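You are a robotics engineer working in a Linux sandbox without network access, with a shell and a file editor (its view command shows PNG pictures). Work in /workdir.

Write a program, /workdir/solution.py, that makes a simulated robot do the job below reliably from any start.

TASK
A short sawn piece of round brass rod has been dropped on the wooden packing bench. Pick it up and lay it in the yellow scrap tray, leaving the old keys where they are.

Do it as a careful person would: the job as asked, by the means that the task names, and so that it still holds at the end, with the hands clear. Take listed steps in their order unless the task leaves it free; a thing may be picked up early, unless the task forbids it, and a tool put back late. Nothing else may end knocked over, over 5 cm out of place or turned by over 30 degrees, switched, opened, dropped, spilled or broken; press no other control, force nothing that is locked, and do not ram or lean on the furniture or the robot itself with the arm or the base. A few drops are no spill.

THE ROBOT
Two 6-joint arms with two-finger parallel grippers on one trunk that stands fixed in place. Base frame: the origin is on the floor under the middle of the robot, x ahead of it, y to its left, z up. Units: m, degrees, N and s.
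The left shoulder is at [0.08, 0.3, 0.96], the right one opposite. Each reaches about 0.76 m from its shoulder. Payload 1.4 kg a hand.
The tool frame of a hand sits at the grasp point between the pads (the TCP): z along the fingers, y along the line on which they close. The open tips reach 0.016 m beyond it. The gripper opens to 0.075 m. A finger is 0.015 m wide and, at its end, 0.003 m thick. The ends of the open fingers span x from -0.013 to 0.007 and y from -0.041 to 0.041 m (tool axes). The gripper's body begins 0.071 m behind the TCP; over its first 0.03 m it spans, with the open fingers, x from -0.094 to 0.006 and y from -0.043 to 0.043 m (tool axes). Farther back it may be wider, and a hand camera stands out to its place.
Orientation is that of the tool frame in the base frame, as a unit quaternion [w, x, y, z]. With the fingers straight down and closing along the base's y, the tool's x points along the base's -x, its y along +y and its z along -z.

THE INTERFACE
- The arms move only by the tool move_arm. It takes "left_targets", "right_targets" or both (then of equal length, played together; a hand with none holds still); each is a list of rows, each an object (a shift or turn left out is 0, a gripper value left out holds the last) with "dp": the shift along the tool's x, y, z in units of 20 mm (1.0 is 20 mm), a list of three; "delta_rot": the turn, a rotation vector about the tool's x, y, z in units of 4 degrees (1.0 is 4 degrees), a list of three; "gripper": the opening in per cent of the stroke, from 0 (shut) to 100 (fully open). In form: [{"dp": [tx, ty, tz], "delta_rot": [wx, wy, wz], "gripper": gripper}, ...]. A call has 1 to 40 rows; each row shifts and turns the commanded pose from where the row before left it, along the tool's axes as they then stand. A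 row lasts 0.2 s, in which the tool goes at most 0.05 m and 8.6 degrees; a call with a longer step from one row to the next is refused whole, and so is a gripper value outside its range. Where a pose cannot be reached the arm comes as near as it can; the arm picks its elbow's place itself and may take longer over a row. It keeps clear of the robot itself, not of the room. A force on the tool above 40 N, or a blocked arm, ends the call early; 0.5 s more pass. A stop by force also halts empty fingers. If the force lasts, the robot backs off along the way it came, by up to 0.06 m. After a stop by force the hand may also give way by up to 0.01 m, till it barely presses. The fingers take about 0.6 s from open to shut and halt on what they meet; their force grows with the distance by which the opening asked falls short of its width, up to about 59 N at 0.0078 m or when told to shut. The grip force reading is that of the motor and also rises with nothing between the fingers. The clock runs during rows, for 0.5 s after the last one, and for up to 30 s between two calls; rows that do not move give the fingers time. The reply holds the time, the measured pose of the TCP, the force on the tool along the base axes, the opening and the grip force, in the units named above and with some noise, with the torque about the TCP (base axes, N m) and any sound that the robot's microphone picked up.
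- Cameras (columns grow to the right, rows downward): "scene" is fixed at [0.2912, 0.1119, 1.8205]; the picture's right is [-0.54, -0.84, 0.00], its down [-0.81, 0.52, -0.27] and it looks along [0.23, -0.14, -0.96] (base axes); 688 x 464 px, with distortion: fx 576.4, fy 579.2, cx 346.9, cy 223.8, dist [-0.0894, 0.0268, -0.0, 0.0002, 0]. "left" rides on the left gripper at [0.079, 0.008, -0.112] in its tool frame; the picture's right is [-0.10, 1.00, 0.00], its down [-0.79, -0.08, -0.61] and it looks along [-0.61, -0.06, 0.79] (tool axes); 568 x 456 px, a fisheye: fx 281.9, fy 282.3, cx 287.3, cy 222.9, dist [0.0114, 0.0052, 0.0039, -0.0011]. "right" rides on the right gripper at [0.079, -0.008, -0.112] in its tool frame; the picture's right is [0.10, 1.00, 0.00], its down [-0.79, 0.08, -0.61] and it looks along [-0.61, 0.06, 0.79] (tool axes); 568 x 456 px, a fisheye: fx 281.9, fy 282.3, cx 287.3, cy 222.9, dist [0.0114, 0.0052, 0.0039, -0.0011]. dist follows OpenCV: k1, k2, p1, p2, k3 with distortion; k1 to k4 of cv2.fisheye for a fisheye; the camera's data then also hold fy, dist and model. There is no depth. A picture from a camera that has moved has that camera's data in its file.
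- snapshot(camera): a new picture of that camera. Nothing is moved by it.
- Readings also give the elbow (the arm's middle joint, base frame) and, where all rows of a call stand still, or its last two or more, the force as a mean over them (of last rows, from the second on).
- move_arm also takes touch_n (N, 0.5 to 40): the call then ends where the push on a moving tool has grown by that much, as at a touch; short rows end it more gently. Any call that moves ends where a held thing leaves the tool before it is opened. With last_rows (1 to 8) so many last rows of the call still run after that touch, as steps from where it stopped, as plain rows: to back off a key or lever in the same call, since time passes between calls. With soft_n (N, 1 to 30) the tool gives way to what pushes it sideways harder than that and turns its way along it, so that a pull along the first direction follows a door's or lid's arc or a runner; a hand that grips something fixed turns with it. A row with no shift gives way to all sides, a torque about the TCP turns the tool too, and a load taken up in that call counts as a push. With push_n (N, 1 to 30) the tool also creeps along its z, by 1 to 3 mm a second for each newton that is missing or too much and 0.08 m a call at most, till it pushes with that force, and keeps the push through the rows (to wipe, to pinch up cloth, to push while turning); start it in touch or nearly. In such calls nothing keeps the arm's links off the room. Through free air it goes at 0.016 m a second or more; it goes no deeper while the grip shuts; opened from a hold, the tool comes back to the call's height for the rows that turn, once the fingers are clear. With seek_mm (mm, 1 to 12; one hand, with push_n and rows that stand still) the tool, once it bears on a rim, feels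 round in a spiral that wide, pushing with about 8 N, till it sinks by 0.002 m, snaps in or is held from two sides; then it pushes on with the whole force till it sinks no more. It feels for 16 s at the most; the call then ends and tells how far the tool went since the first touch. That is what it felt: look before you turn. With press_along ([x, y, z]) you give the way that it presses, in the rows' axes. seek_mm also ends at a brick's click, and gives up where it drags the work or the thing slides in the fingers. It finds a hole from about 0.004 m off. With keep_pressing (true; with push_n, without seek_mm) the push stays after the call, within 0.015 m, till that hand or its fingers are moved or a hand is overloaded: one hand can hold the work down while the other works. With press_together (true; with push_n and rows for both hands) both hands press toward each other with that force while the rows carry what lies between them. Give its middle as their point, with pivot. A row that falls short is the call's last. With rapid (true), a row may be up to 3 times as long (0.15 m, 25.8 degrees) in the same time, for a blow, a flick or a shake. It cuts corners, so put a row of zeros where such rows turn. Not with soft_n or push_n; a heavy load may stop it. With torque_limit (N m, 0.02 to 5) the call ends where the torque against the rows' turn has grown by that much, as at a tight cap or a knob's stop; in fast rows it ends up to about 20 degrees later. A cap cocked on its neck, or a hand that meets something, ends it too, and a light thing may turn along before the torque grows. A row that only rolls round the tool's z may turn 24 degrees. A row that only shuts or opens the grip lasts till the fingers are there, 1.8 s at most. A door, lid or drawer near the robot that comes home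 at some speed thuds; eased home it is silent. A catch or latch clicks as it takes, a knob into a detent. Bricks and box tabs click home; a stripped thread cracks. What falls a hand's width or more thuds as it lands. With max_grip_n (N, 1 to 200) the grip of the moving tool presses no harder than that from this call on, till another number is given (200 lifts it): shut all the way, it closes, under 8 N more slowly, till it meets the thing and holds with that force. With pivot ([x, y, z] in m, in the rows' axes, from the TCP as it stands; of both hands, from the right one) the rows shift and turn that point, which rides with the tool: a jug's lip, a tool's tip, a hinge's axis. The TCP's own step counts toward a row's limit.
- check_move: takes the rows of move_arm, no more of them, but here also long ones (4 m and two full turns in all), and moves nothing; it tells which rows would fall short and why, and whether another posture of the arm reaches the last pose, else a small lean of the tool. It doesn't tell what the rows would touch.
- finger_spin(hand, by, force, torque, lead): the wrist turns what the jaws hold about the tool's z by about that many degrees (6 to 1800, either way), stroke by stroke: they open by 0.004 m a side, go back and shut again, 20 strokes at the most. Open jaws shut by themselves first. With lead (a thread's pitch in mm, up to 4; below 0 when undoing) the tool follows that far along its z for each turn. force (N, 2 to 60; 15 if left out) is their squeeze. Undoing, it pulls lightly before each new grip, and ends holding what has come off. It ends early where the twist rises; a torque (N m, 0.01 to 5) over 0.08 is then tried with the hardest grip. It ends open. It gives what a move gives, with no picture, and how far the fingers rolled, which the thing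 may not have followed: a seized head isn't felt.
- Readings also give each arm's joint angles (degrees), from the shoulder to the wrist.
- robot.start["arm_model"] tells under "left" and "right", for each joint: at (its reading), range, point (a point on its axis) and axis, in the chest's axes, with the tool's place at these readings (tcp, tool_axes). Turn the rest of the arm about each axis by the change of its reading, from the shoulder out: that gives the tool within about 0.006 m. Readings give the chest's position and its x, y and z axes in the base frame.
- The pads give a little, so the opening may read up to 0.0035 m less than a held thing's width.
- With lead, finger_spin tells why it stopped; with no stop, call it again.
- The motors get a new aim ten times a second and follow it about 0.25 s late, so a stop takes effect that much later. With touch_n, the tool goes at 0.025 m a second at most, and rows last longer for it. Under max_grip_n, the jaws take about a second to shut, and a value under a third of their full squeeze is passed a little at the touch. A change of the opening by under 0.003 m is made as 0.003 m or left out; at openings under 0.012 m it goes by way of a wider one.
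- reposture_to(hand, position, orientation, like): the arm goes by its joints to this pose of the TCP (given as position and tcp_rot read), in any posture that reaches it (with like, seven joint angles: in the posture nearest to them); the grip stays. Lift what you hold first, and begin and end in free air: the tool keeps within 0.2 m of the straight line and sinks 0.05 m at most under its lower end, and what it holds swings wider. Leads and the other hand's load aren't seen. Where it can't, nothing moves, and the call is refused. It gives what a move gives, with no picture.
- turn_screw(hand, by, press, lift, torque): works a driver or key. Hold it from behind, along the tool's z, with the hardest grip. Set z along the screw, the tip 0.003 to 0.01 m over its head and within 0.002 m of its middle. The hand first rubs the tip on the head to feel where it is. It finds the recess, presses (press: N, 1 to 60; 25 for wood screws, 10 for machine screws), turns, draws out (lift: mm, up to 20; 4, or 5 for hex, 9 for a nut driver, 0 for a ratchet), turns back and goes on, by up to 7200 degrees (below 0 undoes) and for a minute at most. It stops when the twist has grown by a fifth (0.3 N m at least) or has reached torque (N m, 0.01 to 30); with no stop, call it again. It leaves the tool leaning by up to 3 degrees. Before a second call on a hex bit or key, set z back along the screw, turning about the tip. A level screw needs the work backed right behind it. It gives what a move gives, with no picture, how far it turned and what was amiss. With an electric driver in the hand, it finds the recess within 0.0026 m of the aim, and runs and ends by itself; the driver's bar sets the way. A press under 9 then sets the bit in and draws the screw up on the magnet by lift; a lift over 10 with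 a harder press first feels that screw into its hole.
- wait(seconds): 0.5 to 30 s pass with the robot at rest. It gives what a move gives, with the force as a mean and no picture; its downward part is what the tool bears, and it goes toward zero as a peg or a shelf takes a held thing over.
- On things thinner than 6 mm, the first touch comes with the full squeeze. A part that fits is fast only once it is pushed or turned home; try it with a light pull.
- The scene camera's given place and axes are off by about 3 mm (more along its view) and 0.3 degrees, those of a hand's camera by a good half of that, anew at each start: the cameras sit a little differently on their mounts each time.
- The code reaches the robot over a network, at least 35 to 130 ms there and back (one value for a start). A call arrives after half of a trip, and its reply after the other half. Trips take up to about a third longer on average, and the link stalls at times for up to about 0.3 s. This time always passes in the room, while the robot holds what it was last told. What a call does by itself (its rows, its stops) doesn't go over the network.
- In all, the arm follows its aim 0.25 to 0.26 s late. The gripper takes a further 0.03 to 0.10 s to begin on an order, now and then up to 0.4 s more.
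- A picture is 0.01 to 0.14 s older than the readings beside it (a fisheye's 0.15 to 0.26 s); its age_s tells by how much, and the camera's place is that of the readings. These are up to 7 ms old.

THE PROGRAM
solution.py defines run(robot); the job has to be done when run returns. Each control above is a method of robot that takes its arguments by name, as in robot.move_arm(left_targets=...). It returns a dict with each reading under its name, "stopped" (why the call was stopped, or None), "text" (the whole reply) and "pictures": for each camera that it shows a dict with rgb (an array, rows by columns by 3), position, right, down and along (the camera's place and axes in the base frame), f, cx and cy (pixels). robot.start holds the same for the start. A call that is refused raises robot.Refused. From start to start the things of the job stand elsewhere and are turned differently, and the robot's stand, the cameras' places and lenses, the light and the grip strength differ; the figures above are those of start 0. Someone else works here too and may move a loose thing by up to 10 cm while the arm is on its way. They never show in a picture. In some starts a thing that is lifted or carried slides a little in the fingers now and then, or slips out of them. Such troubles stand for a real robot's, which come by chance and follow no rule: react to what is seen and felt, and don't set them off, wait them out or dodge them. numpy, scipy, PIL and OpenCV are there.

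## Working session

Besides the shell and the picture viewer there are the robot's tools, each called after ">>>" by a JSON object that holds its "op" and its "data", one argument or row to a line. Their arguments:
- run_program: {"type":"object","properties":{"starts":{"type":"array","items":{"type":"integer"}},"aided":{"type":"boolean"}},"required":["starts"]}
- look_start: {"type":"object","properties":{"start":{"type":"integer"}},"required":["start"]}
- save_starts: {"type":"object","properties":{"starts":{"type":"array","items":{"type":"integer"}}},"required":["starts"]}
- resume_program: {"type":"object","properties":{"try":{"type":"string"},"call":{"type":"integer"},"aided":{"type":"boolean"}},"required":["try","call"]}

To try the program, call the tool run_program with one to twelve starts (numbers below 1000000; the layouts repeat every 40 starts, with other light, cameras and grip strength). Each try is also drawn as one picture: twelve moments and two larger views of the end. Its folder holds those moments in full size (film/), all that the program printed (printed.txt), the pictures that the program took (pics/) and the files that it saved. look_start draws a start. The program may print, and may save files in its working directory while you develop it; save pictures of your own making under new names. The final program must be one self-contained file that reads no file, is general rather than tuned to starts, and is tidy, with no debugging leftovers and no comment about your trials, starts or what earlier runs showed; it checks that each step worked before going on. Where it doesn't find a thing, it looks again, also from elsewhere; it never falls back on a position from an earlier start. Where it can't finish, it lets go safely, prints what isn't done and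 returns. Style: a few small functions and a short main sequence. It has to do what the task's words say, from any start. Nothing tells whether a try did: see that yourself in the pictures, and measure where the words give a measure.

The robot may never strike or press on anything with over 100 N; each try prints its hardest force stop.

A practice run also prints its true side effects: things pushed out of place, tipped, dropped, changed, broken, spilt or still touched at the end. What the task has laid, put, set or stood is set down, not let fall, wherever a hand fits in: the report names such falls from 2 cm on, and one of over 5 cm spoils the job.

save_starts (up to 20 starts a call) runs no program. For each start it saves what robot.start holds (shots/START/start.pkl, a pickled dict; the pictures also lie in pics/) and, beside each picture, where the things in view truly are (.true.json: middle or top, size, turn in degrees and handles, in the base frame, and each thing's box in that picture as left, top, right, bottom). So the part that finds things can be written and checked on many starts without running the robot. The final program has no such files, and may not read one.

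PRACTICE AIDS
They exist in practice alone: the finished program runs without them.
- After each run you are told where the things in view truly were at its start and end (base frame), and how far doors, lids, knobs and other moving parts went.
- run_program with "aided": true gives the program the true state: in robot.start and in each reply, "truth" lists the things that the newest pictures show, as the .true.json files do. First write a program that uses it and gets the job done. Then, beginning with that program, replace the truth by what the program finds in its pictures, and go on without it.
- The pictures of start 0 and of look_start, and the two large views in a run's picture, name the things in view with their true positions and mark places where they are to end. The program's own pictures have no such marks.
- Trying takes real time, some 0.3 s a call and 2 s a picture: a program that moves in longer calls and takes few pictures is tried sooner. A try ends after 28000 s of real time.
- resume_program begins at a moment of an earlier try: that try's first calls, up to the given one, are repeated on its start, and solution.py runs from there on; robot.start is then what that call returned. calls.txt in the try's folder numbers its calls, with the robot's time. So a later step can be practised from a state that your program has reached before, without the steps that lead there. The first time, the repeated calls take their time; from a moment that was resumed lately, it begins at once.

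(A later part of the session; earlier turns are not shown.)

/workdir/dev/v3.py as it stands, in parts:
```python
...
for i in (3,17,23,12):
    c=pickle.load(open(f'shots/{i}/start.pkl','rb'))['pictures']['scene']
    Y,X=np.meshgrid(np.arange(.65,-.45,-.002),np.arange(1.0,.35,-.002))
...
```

```bash
cd /workdir && ls && ls dev runs && cat dev/base.py dev/ik.py dev/cam.py
```

```text
dev
pics
runs
shots
solution.py
start0
dev:
base.py
cam.py
exp.py
exp2.py
ik.py
kin.py
reg.py
v1.py
v2.py
v3.py
v4.py
v5.py

runs:
003_start0
004_start0
005_start11
006_start5
007_start5
007_start6
008_start1
008_start5
import numpy as np, pickle
from scipy.spatial.transform import Rotation as Rot
np.set_printoptions(precision=4,suppress=True,linewidth=200)
UP=np.array([0,0,1.])
def pose(r,h):
    q=r[h+'_tcp_rot']; return np.array(r[h+'_position']),Rot.from_quat([*q[1:],q[0]]).as_matrix()
def rows(p0,R0,p1,R1,g=None,step=.025,turn=6):
    w=Rot.from_matrix(R0.T@R1).as_rotvec()
    n=int(max(1,np.ceil(np.linalg.norm(p1-p0)/step),np.ceil(np.degrees(np.linalg.norm(w))/turn)))
    out=[];R=R0
    for i in range(n):
        r={'dp':(R.T@(p1-p0)/n/.02).tolist(),'delta_rot':(np.degrees(w)/n/4).tolist()}
        if g is not None:r['gripper']=g
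        out.append(r);R=R@Rot.from_rotvec(w/n).as_matrix()
    return out
D=np.diag([-1.,1,-1])
def E(*a): return Rot.from_euler(*a,degrees=True).as_matrix()
def frame(yaw,al,be): return E('z',yaw)@E('x',be)@E('y',-al)@D
class X:
    def __init__(s,robot):
        s.robot=robot; s.cmd={h:pose(robot.start,h) for h in('left','right')}; s.log=[]; s.r=robot.start
    def go(s,h,p,R=None,g=None,step=.025,tag='',**k):
        p=np.array(p,float); R=s.cmd[h][1] if R is None else R
        r=s.robot.move_arm(**{h+'_targets':rows(*s.cmd[h],p,R,g,step)},**k); s.cmd[h]=(p,R); s.r=r
        pm,Rm=pose(r,h)
        print(tag,h,p,'z %.4f err'%pm[2],np.round((pm-p)*1000,1),'deg',np.round(Rot.from_matrix(Rm@R.T).as_rotvec(degrees=True),1),'F',r[h+'_wrist_force'],'w',r[h+'_gripper_width'],r[h+'_gripper_force'],'t',r['t'],r['stopped'] or '')
        return r
    def snap(s,cam,tag=''):
        r=s.robot.snapshot(camera=cam); s.log.append((tag,cam,r,s.r)); return r
    def rod(s):
        r=s.robot.snapshot(camera='scene')
        t=[x for x in r['truth'] if x['name']=='plug follower']
        print('   rod',[(x['centre'],x['yaw'],x['tilt']) for x in t]); return t[0] if t else None
    def save(s): pickle.dump(s.log,open('log.pkl','wb'))
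import numpy as np
from scipy.spatial.transform import Rotation as Rot
UP=np.array([0,0,1.])
L1,L2,OFF=0.264,np.hypot(.245,.06),np.degrees(np.arctan2(.06,.245))
def ik(side,p,R):
    """returns (wrist distance, q1,q2,e,q4,q5,q6) vectorised; unmirrored signs"""
    x,z=R[...,0],R[...,2]
    P=p-0.1663*z-0.044*x-np.array([0.06,0.3*side,0.96])
    az=np.arctan2(P[...,1],P[...,0])
    r=np.stack([np.cos(az),np.sin(az),0*az],-1); n=np.stack([-np.sin(az),np.cos(az),0*az],-1)
    zr,zn=(z*r).sum(-1),(z*n).sum(-1)
    pitch=np.arctan2(-z[...,2],zr)
    q5=np.arcsin(np.clip(zn,-1,1))
    u5=r*np.sin(pitch)[...,None]+UP*np.cos(pitch)[...,None]
    q6=np.arctan2((R[...,1]*u5).sum(-1),-(x*u5).sum(-1))
    wr=np.hypot(P[...,0],P[...,1])-0.02-0.074*np.cos(pitch); wz=P[...,2]+0.074*np.sin(pitch)
    d=np.hypot(wr,wz)
    bend=np.arccos(np.clip((d*d-L1*L1-L2*L2)/(2*L1*L2),-1,1))
    q2=np.arctan2(wr,wz)-np.arctan2(L2*np.sin(bend),L1+L2*np.cos(bend))
    e=np.degrees(bend)+OFF
    q4=np.degrees(pitch-q2)-e+90
    return d,np.degrees(az),np.degrees(q2),e,q4,np.degrees(q5),np.degrees(q6)
def frames(yaw,al,be):
    a=np.array([np.cos(yaw),np.sin(yaw),0]); n=np.array([-np.sin(yaw),np.cos(yaw),0])
    R0=np.column_stack([-a,n,-UP])
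    return (Rot.from_rotvec(np.outer(np.radians(be),a))*Rot.from_rotvec(np.outer(-np.radians(al),n))).as_matrix()@R0
if __name__=='__main__':
    import json,pickle
    from kin import fk_model
    d=pickle.load(open('shots/0/start.pkl','rb'))
    for h,s in(('left',1),('right',-1)):
        p,R,_=fk_model(d['arm_model'][h],[20,50,0,50,40,120,70]); print(np.round(ik(s,p,R),2))
    A,B,S=[g.ravel() for g in np.meshgrid(np.arange(-65,66,2.5),np.arange(-65,66,2.5),[-.022,0,.022])]
    body=np.array([[x,y,z] for x in(-.094,.006) for y in(-.043,.043) for z in(-.071,-.101)])
    def best(c,yaw,side,cc=0.025,bc=0.008,dm=0.509):
        out=None
        for f in(0,np.pi):
            R=frames(yaw+f,A,B); a=np.array([np.cos(yaw),np.sin(yaw),0])
            p=c+S[:,None]*a; p[:,2]=0.888
            dd,_,q2,e,q4,q5,q6=ik(side,p,R)
            cam=p[:,2]+R[:,2]@np.array([.079,.008*side,-.112])-0.88
            bz=(p[:,2,None]+R[:,2]@body.T).min(1)-0.88
            ok=(dd<dm)&(abs(q4)<84)&(abs(q5)<80)&(abs(q6)<112)&(cam>cc)&(bz>bc)
            cost=abs(B)*3+abs(A)+abs(S)*300+1e6*~ok
            i=cost.argmin()
            if ok[i] and(out is None or cost[i]<out[0]): out=(cost[i],A[i],B[i],S[i],q5[i],q6[i],cam[i]*1000,bz[i]*1000)
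        return None if out is None else 'a%4.0f b%4.0f s%6.3f q5%4.0f q6%5.0f cam%3.0f body%3.0f'%out[1:]
    for i in range(40):
        t=json.load(open(f'shots/{i}/pics/000_scene.true.json'))['things']
        r=[x for x in t if x['name']=='plug follower'][0]
        print(i,'L',best(np.array(r['centre']),np.radians(r['yaw']),1),' | R',best(np.array(r['centre']),np.radians(r['yaw']),-1))
import numpy as np, cv2
def project(c,P):
    P=np.asarray(P,float)
    Rc=np.array([c['right'],c['down'],c['along']]); X=(P-np.array(c['position']))@Rc.T
    d=c['dist']
    if c['model']=='fisheye':
        r=np.hypot(X[...,0],X[...,1]); t=np.arctan2(r,X[...,2]); t2=t*t
        s=t*(1+t2*(d[0]+t2*(d[1]+t2*(d[2]+t2*d[3]))))/np.maximum(r,1e-9)
        u,v=X[...,0]*s,X[...,1]*s
    else:
        x,y=X[...,0]/X[...,2],X[...,1]/X[...,2]; r2=x*x+y*y
        s=1+r2*(d[0]+r2*(d[1]+r2*d[4]))
        u=x*s+2*d[2]*x*y+d[3]*(r2+2*x*x); v=y*s+d[2]*(r2+2*y*y)+2*d[3]*x*y
    return np.stack([u*c['f']+c['cx'],v*c['fy']+c['cy']],-1)
```

```bash
cd /workdir && cat dev/exp.py dev/exp2.py && cat shots/0/pics/000_scene.true.json | head -80
```

```text
def tips(w): return np.array([[x,s*(w/2+.003),.016] for x in(.007,-.008) for s in(1,-1)])
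def gpose(c,yaw,al,be,bias=0.0):
    R=frame(yaw,al,be); z=.88-(tips(.011)@R[2]).min()
    hc=z+.016*R[2,2]; k=.016+(0.886-hc)/R[2,2]
    p=np.array([c[0],c[1],.886])-k*R[:,2]
    n=np.array([-np.sin(np.radians(yaw)),np.cos(np.radians(yaw)),0])
    return p+n*bias*np.sin(np.radians(be)),R
def trial(x,h,dyaw,al,be,w=.045,s=0,force=20,lift=True,near=0):
    t=x.rod_any(h); yaw=t['yaw']; yaw=(yaw-near+90)%180-90+near
    c=np.array(t['centre'])-s*np.array([np.cos(np.radians(yaw)),np.sin(np.radians(yaw)),0])
    print('=== trial',dyaw,al,be,w,s)
    p,R=gpose(c,yaw+dyaw,al,be,.012); up=(w-.011)/2*abs(np.sin(np.radians(be)))
    x.go(h,p-.06*R[:,2],R,w/.075*100); x.snap(h,'hover')
    t2=x.rod_any(h)
    if np.hypot(*(np.array(t2['centre'])-t['centre'])[:2])>.005: return trial(x,h,dyaw,al,be,w,s,force,lift,near)
    x.go(h,p+UP*(up+.008),step=.012); 
    x.go(h,p+UP*(up-.02),step=.008); x.snap(h,'down')
    t2=x.rod_any(h)
    if np.hypot(*(np.array(t2['centre'])-t['centre'])[:2])>.01: 
        x.go(h,p-.06*R[:,2]); return trial(x,h,dyaw,al,be,w,s,force,lift,near)
    n=10; rr=[{'dp':(R.T@-UP*up/n/.02).tolist(),'gripper':w/.075*100*(1-(i+1)/n)} for i in range(n)]+[{}]*3
    r=x.robot.move_arm(**{h+'_targets':rr},max_grip_n=force); x.cmd[h]=(p-UP*.02,R); x.r=r
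    print('closed',r[h+'_position'],r[h+'_gripper_width'],r[h+'_gripper_force'],r['stopped']); x.snap(h,'closed'); x.rod_any(h)
    x.go(h,p-.04*R[:,2],step=.01); x.snap(h,'lift'); x.rod_any(h)
    x.go(h,p+UP*-.015,step=.008); x.rod_any(h)
    x.go(h,p+UP*-.015,g=25); x.go(h,p+UP*-.012,g=36); x.rod_any(h)
    x.go(h,p-.06*R[:,2],step=.012); x.rod_any(h)
def rod_any(s,h):
    r=s.robot.wait(seconds=.5); s.r=r
    t=[x for x in r['truth'] if x['name']=='plug follower']
    if not t:
        t=[x for x in s.robot.snapshot(camera=h)['truth'] if x['name']=='plug follower']
    if not t:
        t=[x for x in s.robot.snapshot(camera='scene')['truth'] if x['name']=='plug follower']
    print('   rod',[(x['centre'],x['yaw'],x['tilt']) for x in t]); return t[0] if t else None
X.rod_any=rod_any
L1,L2=0.264,np.hypot(.245,.06)
def dist(side,p,R):
    x,z=R[...,0],R[...,2]
    P=p-0.1663*z-0.044*x-np.array([0.06,0.3*side,0.96])
    az=np.arctan2(P[1],P[0]); pitch=np.arctan2(-z[2],z[0]*np.cos(az)+z[1]*np.sin(az))
    return np.hypot(np.hypot(P[0],P[1])-0.02-0.074*np.cos(pitch),P[2]+0.074*np.sin(pitch))
def rake(x,h,th,roll,over=.012,press=.016,pull=.08):
    t=x.rod_any(h); c=np.array(t['centre']); sh=np.array([.06,.3,c[2]])
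    u=(c-sh)/np.linalg.norm(c-sh); a=np.array([np.cos(np.radians(t['yaw'])),np.sin(np.radians(t['yaw'])),0]); a*=np.sign(a@u)
    g=c-a*(.04-over); g[2]=.893
    u=(g-sh)*[1,1,0]; u/=np.linalg.norm(u)
    az=np.degrees(np.arctan2(u[1],u[0]))+3.3*np.sign(roll)
    R=E('z',az)@E('y',-th)@D@E('z',roll); p=g-R[:,2]*.014+UP*.003
    print('=== rake',th,roll,'d',dist(1,p,R),dist(1,p+UP*.02,R))
    x.go(h,p-.08*R[:,2]+UP*.02,R,0); print(x.r['text'][:150].split('\n')[0]); x.snap(h,'hover')
    x.go(h,p-.03*R[:,2]+UP*.015,R,0); x.snap(h,'hover')
    t2=x.rod_any(h)
    if np.hypot(*(np.array(t2['centre'])-t['centre'])[:2])>.005: return rake(x,h,th,roll,over,press,pull)
    x.go(h,p+UP*.012,step=.008); x.snap(h,'over'); print(x.r['left_joint angles'],x.r['text'][:150].split('\n')[0])
    x.go(h,p-UP*press,step=.008); x.snap(h,'down'); x.snap('scene'); x.rod_any(h); print(x.r['left_joint angles'])
    for k in(.25,.5,1):
        x.go(h,p-UP*press-u*pull*k,step=.008); x.rod_any(h); x.snap(h,'pull')
    x.go(h,p-u*pull+UP*.04)
{"time_s": 0.0, "things": [{"name": "plug follower", "centre": [0.733, 0.085, 0.886], "size": [0.08, 0.013, 0.013], "yaw": -45.0, "tilt": 0, "foot_top_z": [0.88, 0.893], "box": [216, 135, 236, 179]}, {"name": "brass scrap tray", "top": [0.583, -0.079, 0.883], "size": [0.142, 0.102], "yaw": 109.0}, {"name": "brass scrap tray", "centre": [0.583, -0.079, 0.895], "size": [0.15, 0.11, 0.03], "yaw": 109.0, "tilt": 0, "foot_top_z": [0.88, 0.91], "box": [299, 124, 402, 229]}, {"name": "shop rag", "centre": [0.652, -0.451, 0.881], "corners": [[0.533, -0.593, 0.881], [0.794, -0.563, 0.881], [0.762, -0.306, 0.883], [0.5, -0.335, 0.881]], "top_z": 0.883, "own_corners": [[0.5, -0.335, 0.881], [0.533, -0.593, 0.881], [0.794, -0.563, 0.881], [0.762, -0.306, 0.883]], "lies_open":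 1.0, "box": [401, -24, 596, 142]}, {"name": "polishing cloth", "centre": [0.6, 0.551, 0.881], "corners": [[0.451, 0.476, 0.881], [0.752, 0.473, 0.881], [0.749, 0.624, 0.881], [0.448, 0.627, 0.881]], "top_z": 0.886, "own_corners": [[0.448, 0.627, 0.881], [0.449, 0.623, 0.883], [0.749, 0.623, 0.883], [0.749, 0.624, 0.881]], "lies_open": 0.52, "box": [-17, 264, 100, 469]}, {"name": "old key", "centre": [0.77, -0.249, 0.881], "size": [0.056, 0.024, 0.002], "yaw": -76.0, "tilt": 0, "foot_top_z": [0.88, 0.882], "box": [360, 44, 385, 66]}, {"name": "old key", "centre": [0.82, -0.229, 0.881], "size": [0.056, 0.024, 0.002], "yaw": -65.0, "tilt": 0, "foot_top_z": [0.88, 0.882], "box": [338, 28, 360, 52]}]}
```

View /workdir/start0/pics/000_scene.png

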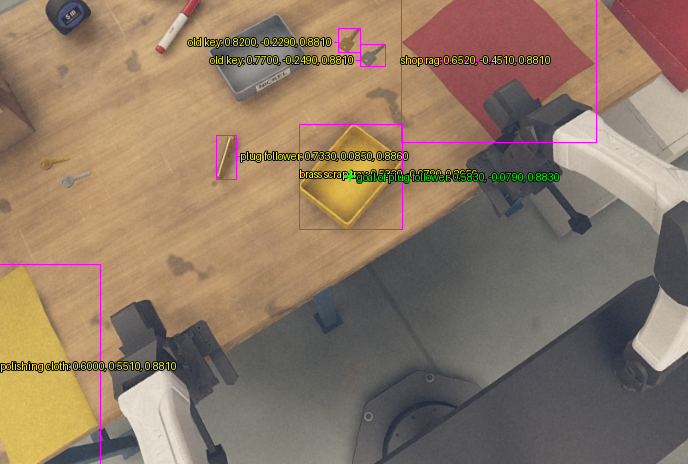

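```bash
cd /workdir && cat > dev/tab.py <<'E'
import json,numpy as np
for i in range(40):
    t=json.load(open(f'shots/{i}/pics/000_scene.true.json'))['things']
    r=[x for x in t if x['name']=='plug follower'][0]
    y=[x for x in t if x['name']=='brass scrap tray' and 'centre' in x][0]
    c=np.array(r['centre'][:2]); k=np.array(y['centre'][:2])
    L=np.array([.06,.3]);R=np.array([.06,-.3])
    azl=np.degrees(np.arctan2(*(c-L)[::-1])); 
    print(i,c,r['yaw'],'dL %.3f dR %.3f rel %4.0f'%(np.linalg.norm(c-L),np.linalg.norm(c-R),(r['yaw']-azl+90)%180-90),'| tray',k,y['yaw'],'dL %.3f dR %.3f'%(np.linalg.norm(k-L),np.linalg.norm(k-R)),'relL %4.0f'%((y['yaw']-np.degrees(np.arctan2(*(k-L)[::-1]))+90)%180-90),'relR %4.0f'%((y['yaw']-np.degrees(np.arctan2(*(k-R)[::-1]))+90)%180-90))
E
python3 dev/tab.py; cat dev/v5.py | head -60; cat runs/008_start5/printed.txt | head -60
```

```text
0 [0.733 0.085] -45.0 dL 0.707 dR 0.775 rel  -27 | tray [ 0.583 -0.079] 109.0 dL 0.646 dR 0.568 relL  -35 relR   86
1 [0.516 0.151] 31.0 dL 0.480 dR 0.641 rel   49 | tray [ 0.627 -0.089] 96.0 dL 0.688 dR 0.605 relL  -50 relR   76
2 [0.59  0.301] -145.0 dL 0.530 dR 0.801 rel   35 | tray [ 0.519 -0.092] -109.0 dL 0.604 dR 0.504 relL  -69 relR   47
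3 [0.592 0.004] -57.0 dL 0.609 dR 0.613 rel  -28 | tray [ 0.664 -0.133] -23.0 dL 0.743 dR 0.627 relL   13 relR  -38
4 [0.507 0.232] -54.0 dL 0.452 dR 0.695 rel  -45 | tray [0.562 0.062] 165.0 dL 0.556 dR 0.619 relL   10 relR  -51
5 [0.81  0.083] 157.0 dL 0.781 dR 0.842 rel   -7 | tray [ 0.692 -0.193] 87.0 dL 0.802 dR 0.641 relL  -55 relR   77
6 [0.529 0.04 ] -46.0 dL 0.536 dR 0.579 rel  -17 | tray [ 0.545 -0.192] 83.0 dL 0.691 dR 0.497 relL  -52 relR   70
7 [0.701 0.157] 156.0 dL 0.657 dR 0.787 rel  -11 | tray [ 0.62  -0.082] -42.0 dL 0.678 dR 0.601 relL   -8 relR  -63
8 [0.625 0.103] -170.0 dL 0.598 dR 0.694 rel   29 | tray [ 0.591 -0.023] -97.0 dL 0.622 dR 0.599 relL  -66 relR   55
9 [0.67  0.088] 70.0 dL 0.646 dR 0.723 rel   89 | tray [ 0.543 -0.031] -134.0 dL 0.586 dR 0.553 relL   80 relR   17
10 [0.586 0.167] -170.0 dL 0.543 dR 0.703 rel   24 | tray [ 0.554 -0.116] -144.0 dL 0.646 dR 0.527 relL   76 relR   16
11 [0.518 0.107] 148.0 dL 0.497 dR 0.613 rel   -9 | tray [ 0.574 -0.144] 152.0 dL 0.679 dR 0.537 relL   13 relR  -45
12 [0.635 0.178] -20.0 dL 0.588 dR 0.748 rel   -8 | tray [0.521 0.054] -104.0 dL 0.523 dR 0.581 relL  -76 relR   38
13 [0.743 0.163] -169.0 dL 0.697 dR 0.825 rel   22 | tray [ 0.646 -0.083] -16.0 dL 0.700 dR 0.625 relL   17 relR  -36
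14 [0.614 0.21 ] -151.0 dL 0.561 dR 0.753 rel   38 | tray [ 0.648 -0.063] 87.0 dL 0.691 dR 0.634 relL  -61 relR   65
15 [0.645 0.218] 121.0 dL 0.591 dR 0.781 rel  -51 | tray [ 0.653 -0.055] -62.0 dL 0.691 dR 0.642 relL  -31 relR  -84
16 [0.49 0.07] -9.0 dL 0.488 dR 0.567 rel   19 | tray [ 0.569 -0.168] 116.0 dL 0.691 dR 0.526 relL  -21 relR  -79
17 [0.693 0.179] 101.0 dL 0.644 dR 0.794 rel  -68 | tray [ 0.578 -0.006] -38.0 dL 0.602 dR 0.596 relL   -7 relR  -68
18 [0.654 0.113] -159.0 dL 0.623 dR 0.723 rel   38 | tray [ 0.651 -0.093] 116.0 dL 0.710 dR 0.626 relL  -30 relR  -83
19 [0.518 0.089] 92.0 dL 0.504 dR 0.601 rel  -63 | tray [ 0.644 -0.008] -145.0 dL 0.660 dR 0.653 relL   63 relR    8
20 [0.486 0.156] -128.0 dL 0.450 dR 0.624 rel   71 | tray [0.521 0.011] -119.0 dL 0.544 dR 0.556 relL  -87 relR   27
21 [0.469 0.593] -97.0 dL 0.503 dR 0.982 rel   47 | tray [0.431 0.337] -75.0 dL 0.373 dR 0.737 relL  -81 relR   45
22 [0.494 0.076] -69.0 dL 0.488 dR 0.574 rel  -42 | tray [ 0.567 -0.063] 78.0 dL 0.624 dR 0.560 relL  -66 relR   53
23 [0.645 0.305] -81.0 dL 0.585 dR 0.842 rel  -81 | tray [0.569 0.014] -120.0 dL 0.584 dR 0.598 relL   89 relR   28
24 [0.586 0.24 ] -63.0 dL 0.529 dR 0.754 rel  -56 | tray [ 0.636 -0.063] 23.0 dL 0.681 dR 0.623 relL   55 relR    1
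25 [0.633 0.135] -21.0 dL 0.596 dR 0.719 rel   -5 | tray [ 0.568 -0.082] 48.0 dL 0.636 dR 0.553 relL   85 relR   25
26 [0.508 0.261] -153.0 dL 0.450 dR 0.718 rel   32 | tray [ 0.585 -0.075] 62.0 dL 0.645 dR 0.571 relL  -82 relR   39
27 [ 0.669 -0.015] -136.0 dL 0.686 dR 0.672 rel   71 | tray [ 0.546 -0.133] 92.0 dL 0.651 dR 0.514 relL  -46 relR   73
28 [0.68  0.213] 148.0 dL 0.626 dR 0.805 rel  -24 | tray [0.655 0.041] -53.0 dL 0.649 dR 0.686 relL  -29 relR  -83
29 [0.69  0.045] 32.0 dL 0.680 dR 0.718 rel   54 | tray [ 0.589 -0.117] -162.0 dL 0.674 dR 0.560 relL   56 relR   -1
30 [0.688 0.126] 19.0 dL 0.652 dR 0.759 rel   34 | tray [ 0.546 -0.12 ] -154.0 dL 0.642 dR 0.518 relL   67 relR    6
31 [0.646 0.083] 75.0 dL 0.625 dR 0.700 rel  -85 | tray [ 0.621 -0.147] 74.0 dL 0.717 dR 0.581 relL  -67 relR   59
32 [0.51  0.185] 129.0 dL 0.464 dR 0.662 rel  -37 | tray [0.572 0.011] 21.0 dL 0.588 dR 0.599 relL   50 relR  -10
33 [0.68  0.186] 4.0 dL 0.630 dR 0.788 rel   14 | tray [ 0.568 -0.058] 40.0 dL 0.621 dR 0.563 relL   75 relR   15
34 [0.571 0.271] 128.0 dL 0.512 dR 0.766 rel  -49 | tray [0.587 0.035] 145.0 dL 0.590 dR 0.624 relL   -8 relR  -67
35 [0.543 0.111] -15.0 dL 0.519 dR 0.634 rel    6 | tray [ 0.63  -0.096] 133.0 dL 0.694 dR 0.605 relL  -12 relR  -67
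36 [0.6   0.134] -133.0 dL 0.565 dR 0.693 rel   64 | tray [ 0.675 -0.068] -99.0 dL 0.717 dR 0.657 relL  -68 relR   60
37 [0.631 0.102] -126.0 dL 0.604 dR 0.698 rel   73 | tray [ 0.711 -0.111] -164.0 dL 0.770 dR 0.678 relL   48 relR   -0
38 [0.634 0.027] 33.0 dL 0.636 dR 0.661 rel   58 | tray [ 0.645 -0.137] -149.0 dL 0.730 dR 0.607 relL   68 relR   15
39 [0.665 0.056] 50.0 dL 0.652 dR 0.702 rel   72 | tray [ 0.571 -0.096] 55.0 dL 0.646 dR 0.550 relL  -87 relR   33
import pickle,numpy as np,cv2,sys
from cam import *
def box(c,s,yaw):
    a=np.radians(yaw); R=np.array([[np.cos(a),-np.sin(a),0],[np.sin(a),np.cos(a),0],[0,0,1]])
    return np.array([c+R@(np.array([i,j,k])*s/2) for i in(-1,1) for j in(-1,1) for k in(-1,1)])
o=[]
for run in ('007_start5','007_start6'):
  log=pickle.load(open(f'runs/{run}/log.pkl','rb'))
  for k in (1,4,8,12,13,16,20,24):
    t,cn,r,s=log[k]
    c=r['pictures'][cn]; im=c['rgb'].copy()
    for th in r['truth']:
        if 'size' in th and 'centre' in th and 'box' not in th['name']:
            for p in project(c,box(np.array(th['centre']),np.array(th['size']),th['yaw'])): cv2.circle(im,tuple(np.int32(p)),1,(255,0,255),-1)
    im=im[20:320,70:490].copy()
    cv2.putText(im,str(t[:2]),(10,290),0,.6,(0,255,0)); o.append(im)
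cv2.imwrite('pics/a.png',np.vstack([np.hstack(o[j:j+4]) for j in(0,4,8,12)])[...,::-1])
 left [0.397 0.303 0.97 ] z 0.9620 err [-1.5 -1.  -8. ] deg [-0.3  1.  -0.1] F [-2.4, -1.3, -3.0] w 0.0 33.7 t 1.4 
 left [0.602  0.2238 0.962 ] z 0.9627 err [-3.2  2.9  0.7] deg [-0.4  0.5  0.4] F [-4.1, 1.2, 0.2] w 0.0 33.4 t 3.8 
RES 42 0 0.47 934(-0.2,-2) 925(0.2,-0) 914(0.2,1) 910(-0.0,3) 909(-0.1,7) 908(-0.4,10) 907(-0.9,13) 908(-0.9,13) 908(-0.9,14)
 left [0.602  0.2238 0.962 ] z 0.9569 err [ 3.3 -0.8 -5.1] deg [-0.4  0.5  0.1] F [4.3, -0.6, -1.1] w 0.0 34.2 t 14.7 
 left [0.6332 0.2194 0.962 ] z 0.9673 err [-0.1  0.4  5.3] deg [-0.6 -0.5  0.1] F [-12.0, 2.1, -3.7] w 0.0 34.0 t 15.6 
RES 42 0 0.5 935(-0.7,-4) 924(-0.0,1) 913(0.5,-1) 911(0.1,1) 910(-0.4,6) 909(-0.6,10) 909(-1.0,12) 909(-1.0,12) 909(-1.0,12)
 left [0.6332 0.2194 0.962 ] z 0.9580 err [ 2.2 -0.3 -4. ] deg [-0.4  0.1  0.1] F [4.4, -0.4, 0.0] w 0.0 33.1 t 26.4 
 left [0.6446 0.2178 0.962 ] z 0.9692 err [ 1.2 -0.4  7.2] deg [-0.5 -1.   0.1] F [-12.0, 1.4, -2.7] w 0.0 33.7 t 27.2 
RES 42 0 0.511 933(-0.5,-4) 919(0.6,1) 915(-0.3,-2) 914(-1.1,-1) 906(-0.5,3) 912(-1.5,10) 910(-1.6,12) 910(-1.6,11) 910(-1.6,12)
 left [0.6446 0.2178 0.962 ] z 0.9555 err [ 3.7 -0.9 -6.5] deg [-0.4  0.5  0.1] F [-4.4, 1.8, -2.4] w 0.0 33.2 t 38.0 
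 left [0.6684 0.2112 0.9502] z 0.9401 err [  1.2   2.  -10.1] deg [0.1 0.9 0.5] F [9.3, -2.5, 0.4] w 0.0 33.0 t 41.3 
RES 55 85 0.47 934(-1.0,-0) 924(-0.7,-0) 913(-0.3,1) 912(-0.8,2) 911(-1.9,4) 910(-2.9,5) 909(-4.4,7) 909(-4.4,7) 909(-4.4,6)
 left [0.6684 0.2112 0.9502] z 0.9449 err [ 3.7  1.9 -5.3] deg [ 0.5 -0.2  0.2] F [6.7, -1.1, -0.3] w 0.0 33.1 t 52.1 
 left [0.6987 0.2069 0.9502] z 0.9561 err [0.3 0.7 5.9] deg [ 0.  -1.2  0.2] F [-9.3, 2.7, -0.5] w 0.0 33.6 t 53.1 
RES 55 85 0.5 936(-1.1,-2) 926(-1.2,-1) 916(-1.0,-0) 912(-1.6,1) 912(-2.2,3) 911(-3.6,4) 910(-4.5,6) 910(-4.5,6) 910(-4.5,6)
 left [0.6987 0.2069 0.9502] z 0.9480 err [ 6.7  1.6 -2.2] deg [ 0.4 -0.6  0.2] F [9.5, -2.6, 0.9] w 0.0 33.2 t 63.9 
 left [0.7098 0.2053 0.9502] z 0.9586 err [3.9 1.2 8.4] deg [ 0.2 -1.4  0.2] F [-12.8, 2.4, -0.5] w 0.0 33.4 t 64.6 
RES 55 85 0.511 940(-1.7,-1) 924(-0.9,-0) 918(-1.4,0) 931(-4.0,3) 913(-2.6,6) 913(-4.0,6) 911(-5.2,6) 911(-5.2,6) 911(-5.2,5)
 left [0.7098 0.2053 0.9502] z 0.9370 err [  2.2   3.3 -13.2] deg [1.  1.8 0.3] F [12.4, -3.1, 1.1] w 0.0 32.9 t 75.4 
```

```bash
cd /workdir && cat > dev/see.py <<'E'
from collections import namedtuple

import cv2
import numpy as np

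BENCH = 0.88                            # height of the bench top
ROD_LENGTH, ROD_RADIUS = 0.080, 0.006
TRAY_SIZE, TRAY_RIM = np.array([0.150, 0.110]), 0.030
CELL = 0.002                            # grid on which pictures are laid flat
GRID = np.stack(np.meshgrid(np.arange(0.2, 1.0, CELL), np.arange(-0.6, 0.8, CELL), indexing="ij"), -1)

Thing = namedtuple("Thing", "xy heading")


def direction(degrees):
    return np.stack([np.cos(np.radians(degrees)), np.sin(np.radians(degrees))], -1)


def bearing(vector):
    return np.degrees(np.arctan2(vector[..., 1], vector[..., 0]))


def relative(thing, xy):
    """Coordinates along and across a thing, from its middle."""
    return (xy - thing.xy) @ direction(thing.heading + np.array([0, 90])).T


def top_view(picture, height):
    """The picture laid flat at a height over the bench; NaN where it shows nothing."""
    points = np.dstack([GRID, np.full(GRID.shape[:2], BENCH + height)]) - picture["position"]
    x, y, z = (points @ picture[axis] for axis in ("right", "down", "along"))
    k, off_axis = picture["dist"], np.hypot(x, y) + 1e-9
    if picture["model"] == "fisheye":
        angle = np.arctan2(off_axis, z)
        radius = angle * np.polyval([k[3], k[2], k[1], k[0], 1], angle ** 2)
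    else:
        slope = off_axis / z
        radius = slope * np.polyval([k[4], k[1], k[0], 1], slope ** 2)
    column = picture["cx"] + picture["f"] * radius * x / off_axis
    row = picture["cy"] + picture["fy"] * radius * y / off_axis
    rgb = cv2.GaussianBlur(np.float32(picture["rgb"]), (0, 0), 0.7)
    return cv2.remap(rgb, np.float32(column), np.float32(row), cv2.INTER_LINEAR, borderValue=(np.nan,) * 3)


def tints(picture, height):
    """Maps of how much yellower and how much redder than the bench's wood each place is."""
    red, green, blue = np.log(top_view(picture, height) + 8).transpose(2, 0, 1)
    warmth = red - blue
    ahead = (abs(np.linalg.norm(GRID, axis=-1) - 0.7) < 0.15) & (abs(bearing(GRID)) < 50)
    low, high = np.nanpercentile(warmth[ahead], [45, 75])
    wood = ahead & (warmth >= low) & (warmth <= high)
    return [tint - np.median(tint[wood]) for tint in (green - blue, red - green)]
E
cat > dev/t1.py <<'E'
import pickle,json,numpy as np,cv2
from see import *
ims=[]
for i in range(40):
    d=pickle.load(open(f'shots/{i}/start.pkl','rb')); p=d['pictures']['scene']
    t=json.load(open(f'shots/{i}/pics/000_scene.true.json'))['things']
    r=[x for x in t if x['name']=='plug follower'][0]; y=[x for x in t if x['name']=='brass scrap tray' and 'centre' in x][0]
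    Y,R=tints(p,.006)
    rod=Thing(np.array(r['centre'][:2]),r['yaw']); tr=Thing(np.array(y['centre'][:2]),y['yaw'])
    m=(abs(relative(tr,GRID))<TRAY_SIZE/2-.012).all(-1); mr=(abs(relative(rod,GRID))<[.045,.014]).all(-1)
    keys=[np.linalg.norm(np.array(x['centre'][:2])-rod.xy) for x in t if 'key' in x['name']]
    print(i,'tray',np.round(np.percentile(Y[m],[1,10,50,90]),2),np.round(np.median(R[m]),2),'rod',np.round(np.percentile(Y[mr],[50,80,95]),2),np.round(np.percentile(R[mr],[5,50,95]),2),'key',np.round(min(keys+[9]),3), p['rgb'].shape)
    im=np.nan_to_num(np.dstack([128+Y*250,128+Y*250,128+R*400])).clip(0,255).astype(np.uint8)[::-1,::-1]
    im=cv2.resize(im,None,fx=.55,fy=.55,interpolation=cv2.INTER_AREA).copy(); cv2.putText(im,str(i),(5,20),0,.6,(0,255,0)); ims.append(im)
cv2.imwrite('pics/a.png',np.vstack([np.hstack(ims[j:j+5]) for j in range(0,40,5)]))
E
python3 dev/t1.py
```

```text
0 tray [0.24 0.36 0.5  0.55] 0.01 rod [-0.01  0.05  0.1 ] [-0.05  0.    0.07] key 0.326 (464, 688, 3)
1 tray [0.24 0.37 0.45 0.52] 0.0 rod [-0.02  0.12  0.16] [-0.01  0.01  0.06] key 0.364 (464, 688, 3)
2 tray [0.17 0.36 0.47 0.53] 0.01 rod [-0.01  0.11  0.15] [-0.06  0.    0.04] key 0.22 (464, 688, 3)
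3 tray [0.24 0.39 0.52 0.56] -0.0 rod [-0.01  0.09  0.14] [-0.02  0.    0.02] key 0.309 (464, 688, 3)
4 tray [0.14 0.34 0.46 0.51] -0.0 rod [-0.09  0.09  0.17] [-0.2  -0.01  0.03] key 0.249 (464, 688, 3)
5 tray [0.33 0.42 0.5  0.56] 0.01 rod [-0.01  0.08  0.12] [-0.04 -0.01  0.02] key 0.382 (464, 688, 3)
6 tray [0.3  0.4  0.51 0.56] 0.01 rod [-0.02  0.08  0.11] [-0.04  0.    0.03] key 0.302 (464, 688, 3)
7 tray [0.06 0.31 0.49 0.53] 0.0 rod [-0.    0.08  0.12] [-0.01 -0.    0.07] key 0.217 (464, 688, 3)
8 tray [0.24 0.36 0.48 0.57] 0.01 rod [0.01 0.1  0.12] [-0.03 -0.    0.03] key 0.263 (464, 688, 3)
9 tray [0.11 0.31 0.49 0.53] 0.0 rod [0.02 0.12 0.15] [-0.03  0.    0.04] key 0.225 (464, 688, 3)
10 tray [0.24 0.36 0.46 0.52] 0.0 rod [-0.01  0.11  0.15] [-0.04  0.    0.05] key 0.271 (464, 688, 3)
11 tray [0.31 0.36 0.45 0.51] -0.02 rod [-0.02  0.1   0.14] [-0.03  0.01  0.04] key 0.293 (464, 688, 3)
12 tray [0.27 0.32 0.4  0.48] -0.06 rod [0.01 0.1  0.14] [-0.01  0.01  0.09] key 0.174 (464, 688, 3)
13 tray [0.14 0.31 0.5  0.55] 0.0 rod [-0.01  0.14  0.17] [-0.02  0.    0.04] key 0.37 (464, 688, 3)
14 tray [0.2  0.34 0.42 0.5 ] 0.0 rod [-0.01  0.11  0.16] [-0.05  0.    0.05] key 0.438 (464, 688, 3)
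15 tray [0.17 0.32 0.5  0.54] 0.0 rod [-0.03  0.13  0.19] [-0.04 -0.    0.03] key 0.196 (464, 688, 3)
16 tray [0.27 0.38 0.48 0.53] 0.01 rod [-0.03  0.09  0.12] [-0.02  0.01  0.05] key 0.385 (464, 688, 3)
17 tray [0.24 0.37 0.43 0.49] -0.0 rod [-0.02  0.04  0.09] [-0.09 -0.    0.06] key 0.159 (464, 688, 3)
18 tray [0.26 0.34 0.43 0.5 ] -0.01 rod [-0.01  0.12  0.14] [-0.01  0.01  0.06] key 0.38 (464, 688, 3)
19 tray [0.28 0.42 0.48 0.56] -0.01 rod [-0.02  0.09  0.14] [-0.04 -0.    0.03] key 0.31 (464, 688, 3)
20 tray [0.23 0.24 0.4  0.5 ] -0.02 rod [-0.03  0.13  0.2 ] [-0.    0.02  0.06] key 0.337 (464, 688, 3)
21 tray [0.27 0.34 0.41 0.46] -0.0 rod [0.02 0.12 0.14] [-0.    0.02  0.04] key 0.258 (464, 688, 3)
22 tray [0.23 0.32 0.4  0.46] 0.0 rod [-0.02  0.09  0.15] [-0.07  0.01  0.05] key 0.327 (464, 688, 3)
23 tray [0.05 0.27 0.42 0.47] 0.0 rod [0.03 0.09 0.12] [-0.07 -0.    0.02] key 0.193 (464, 688, 3)
24 tray [0.15 0.32 0.45 0.53] 0.01 rod [-0.01  0.15  0.17] [-0.05 -0.    0.05] key 0.231 (464, 688, 3)
25 tray [0.07 0.29 0.48 0.53] 0.01 rod [-0.    0.11  0.14] [-0.02  0.    0.06] key 0.338 (464, 688, 3)
26 tray [0.21 0.32 0.48 0.55] 0.01 rod [0.   0.14 0.17] [-0.01  0.    0.03] key 0.573 (464, 688, 3)
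27 tray [0.23 0.37 0.47 0.54] -0.0 rod [-0.    0.14  0.17] [-0.03  0.02  0.06] key 0.301 (464, 688, 3)
28 tray [0.22 0.35 0.47 0.52] 0.01 rod [-0.01  0.14  0.19] [-0.02 -0.    0.04] key 0.178 (464, 688, 3)
29 tray [0.26 0.27 0.38 0.47] -0.03 rod [0.   0.15 0.18] [-0.01  0.01  0.06] key 0.252 (464, 688, 3)
30 tray [0.17 0.31 0.48 0.56] 0.01 rod [-0.02  0.12  0.15] [-0.03 -0.01  0.03] key 0.426 (464, 688, 3)
31 tray [0.17 0.32 0.49 0.55] 0.01 rod [-0.02  0.07  0.13] [-0.09 -0.01  0.02] key 0.375 (464, 688, 3)
32 tray [0.09 0.28 0.4  0.46] -0.0 rod [-0.01  0.1   0.14] [-0.06  0.01  0.03] key 0.276 (464, 688, 3)
33 tray [0.19 0.34 0.52 0.56] -0.0 rod [-0.03  0.08  0.12] [-0.03 -0.    0.04] key 0.161 (464, 688, 3)
34 tray [0.18 0.35 0.42 0.48] -0.0 rod [-0.01  0.1   0.17] [-0.04  0.01  0.06] key 0.287 (464, 688, 3)
35 tray [0.11 0.31 0.48 0.52] 0.01 rod [-0.03  0.08  0.11] [-0.02  0.    0.04] key 0.34 (464, 688, 3)
36 tray [0.21 0.33 0.43 0.52] -0.0 rod [0.   0.1  0.13] [-0.04 -0.    0.04] key 0.223 (464, 688, 3)
37 tray [0.21 0.34 0.49 0.54] 0.0 rod [-0.01  0.12  0.18] [-0.03 -0.01  0.04] key 0.196 (464, 688, 3)
38 tray [0.21 0.34 0.49 0.53] 0.0 rod [0.01 0.15 0.19] [-0.02 -0.    0.03] key 0.262 (464, 688, 3)
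39 tray [0.24 0.38 0.49 0.55] -0.0 rod [0.01 0.16 0.21] [-0.02  0.    0.05] key 0.228 (464, 688, 3)
```

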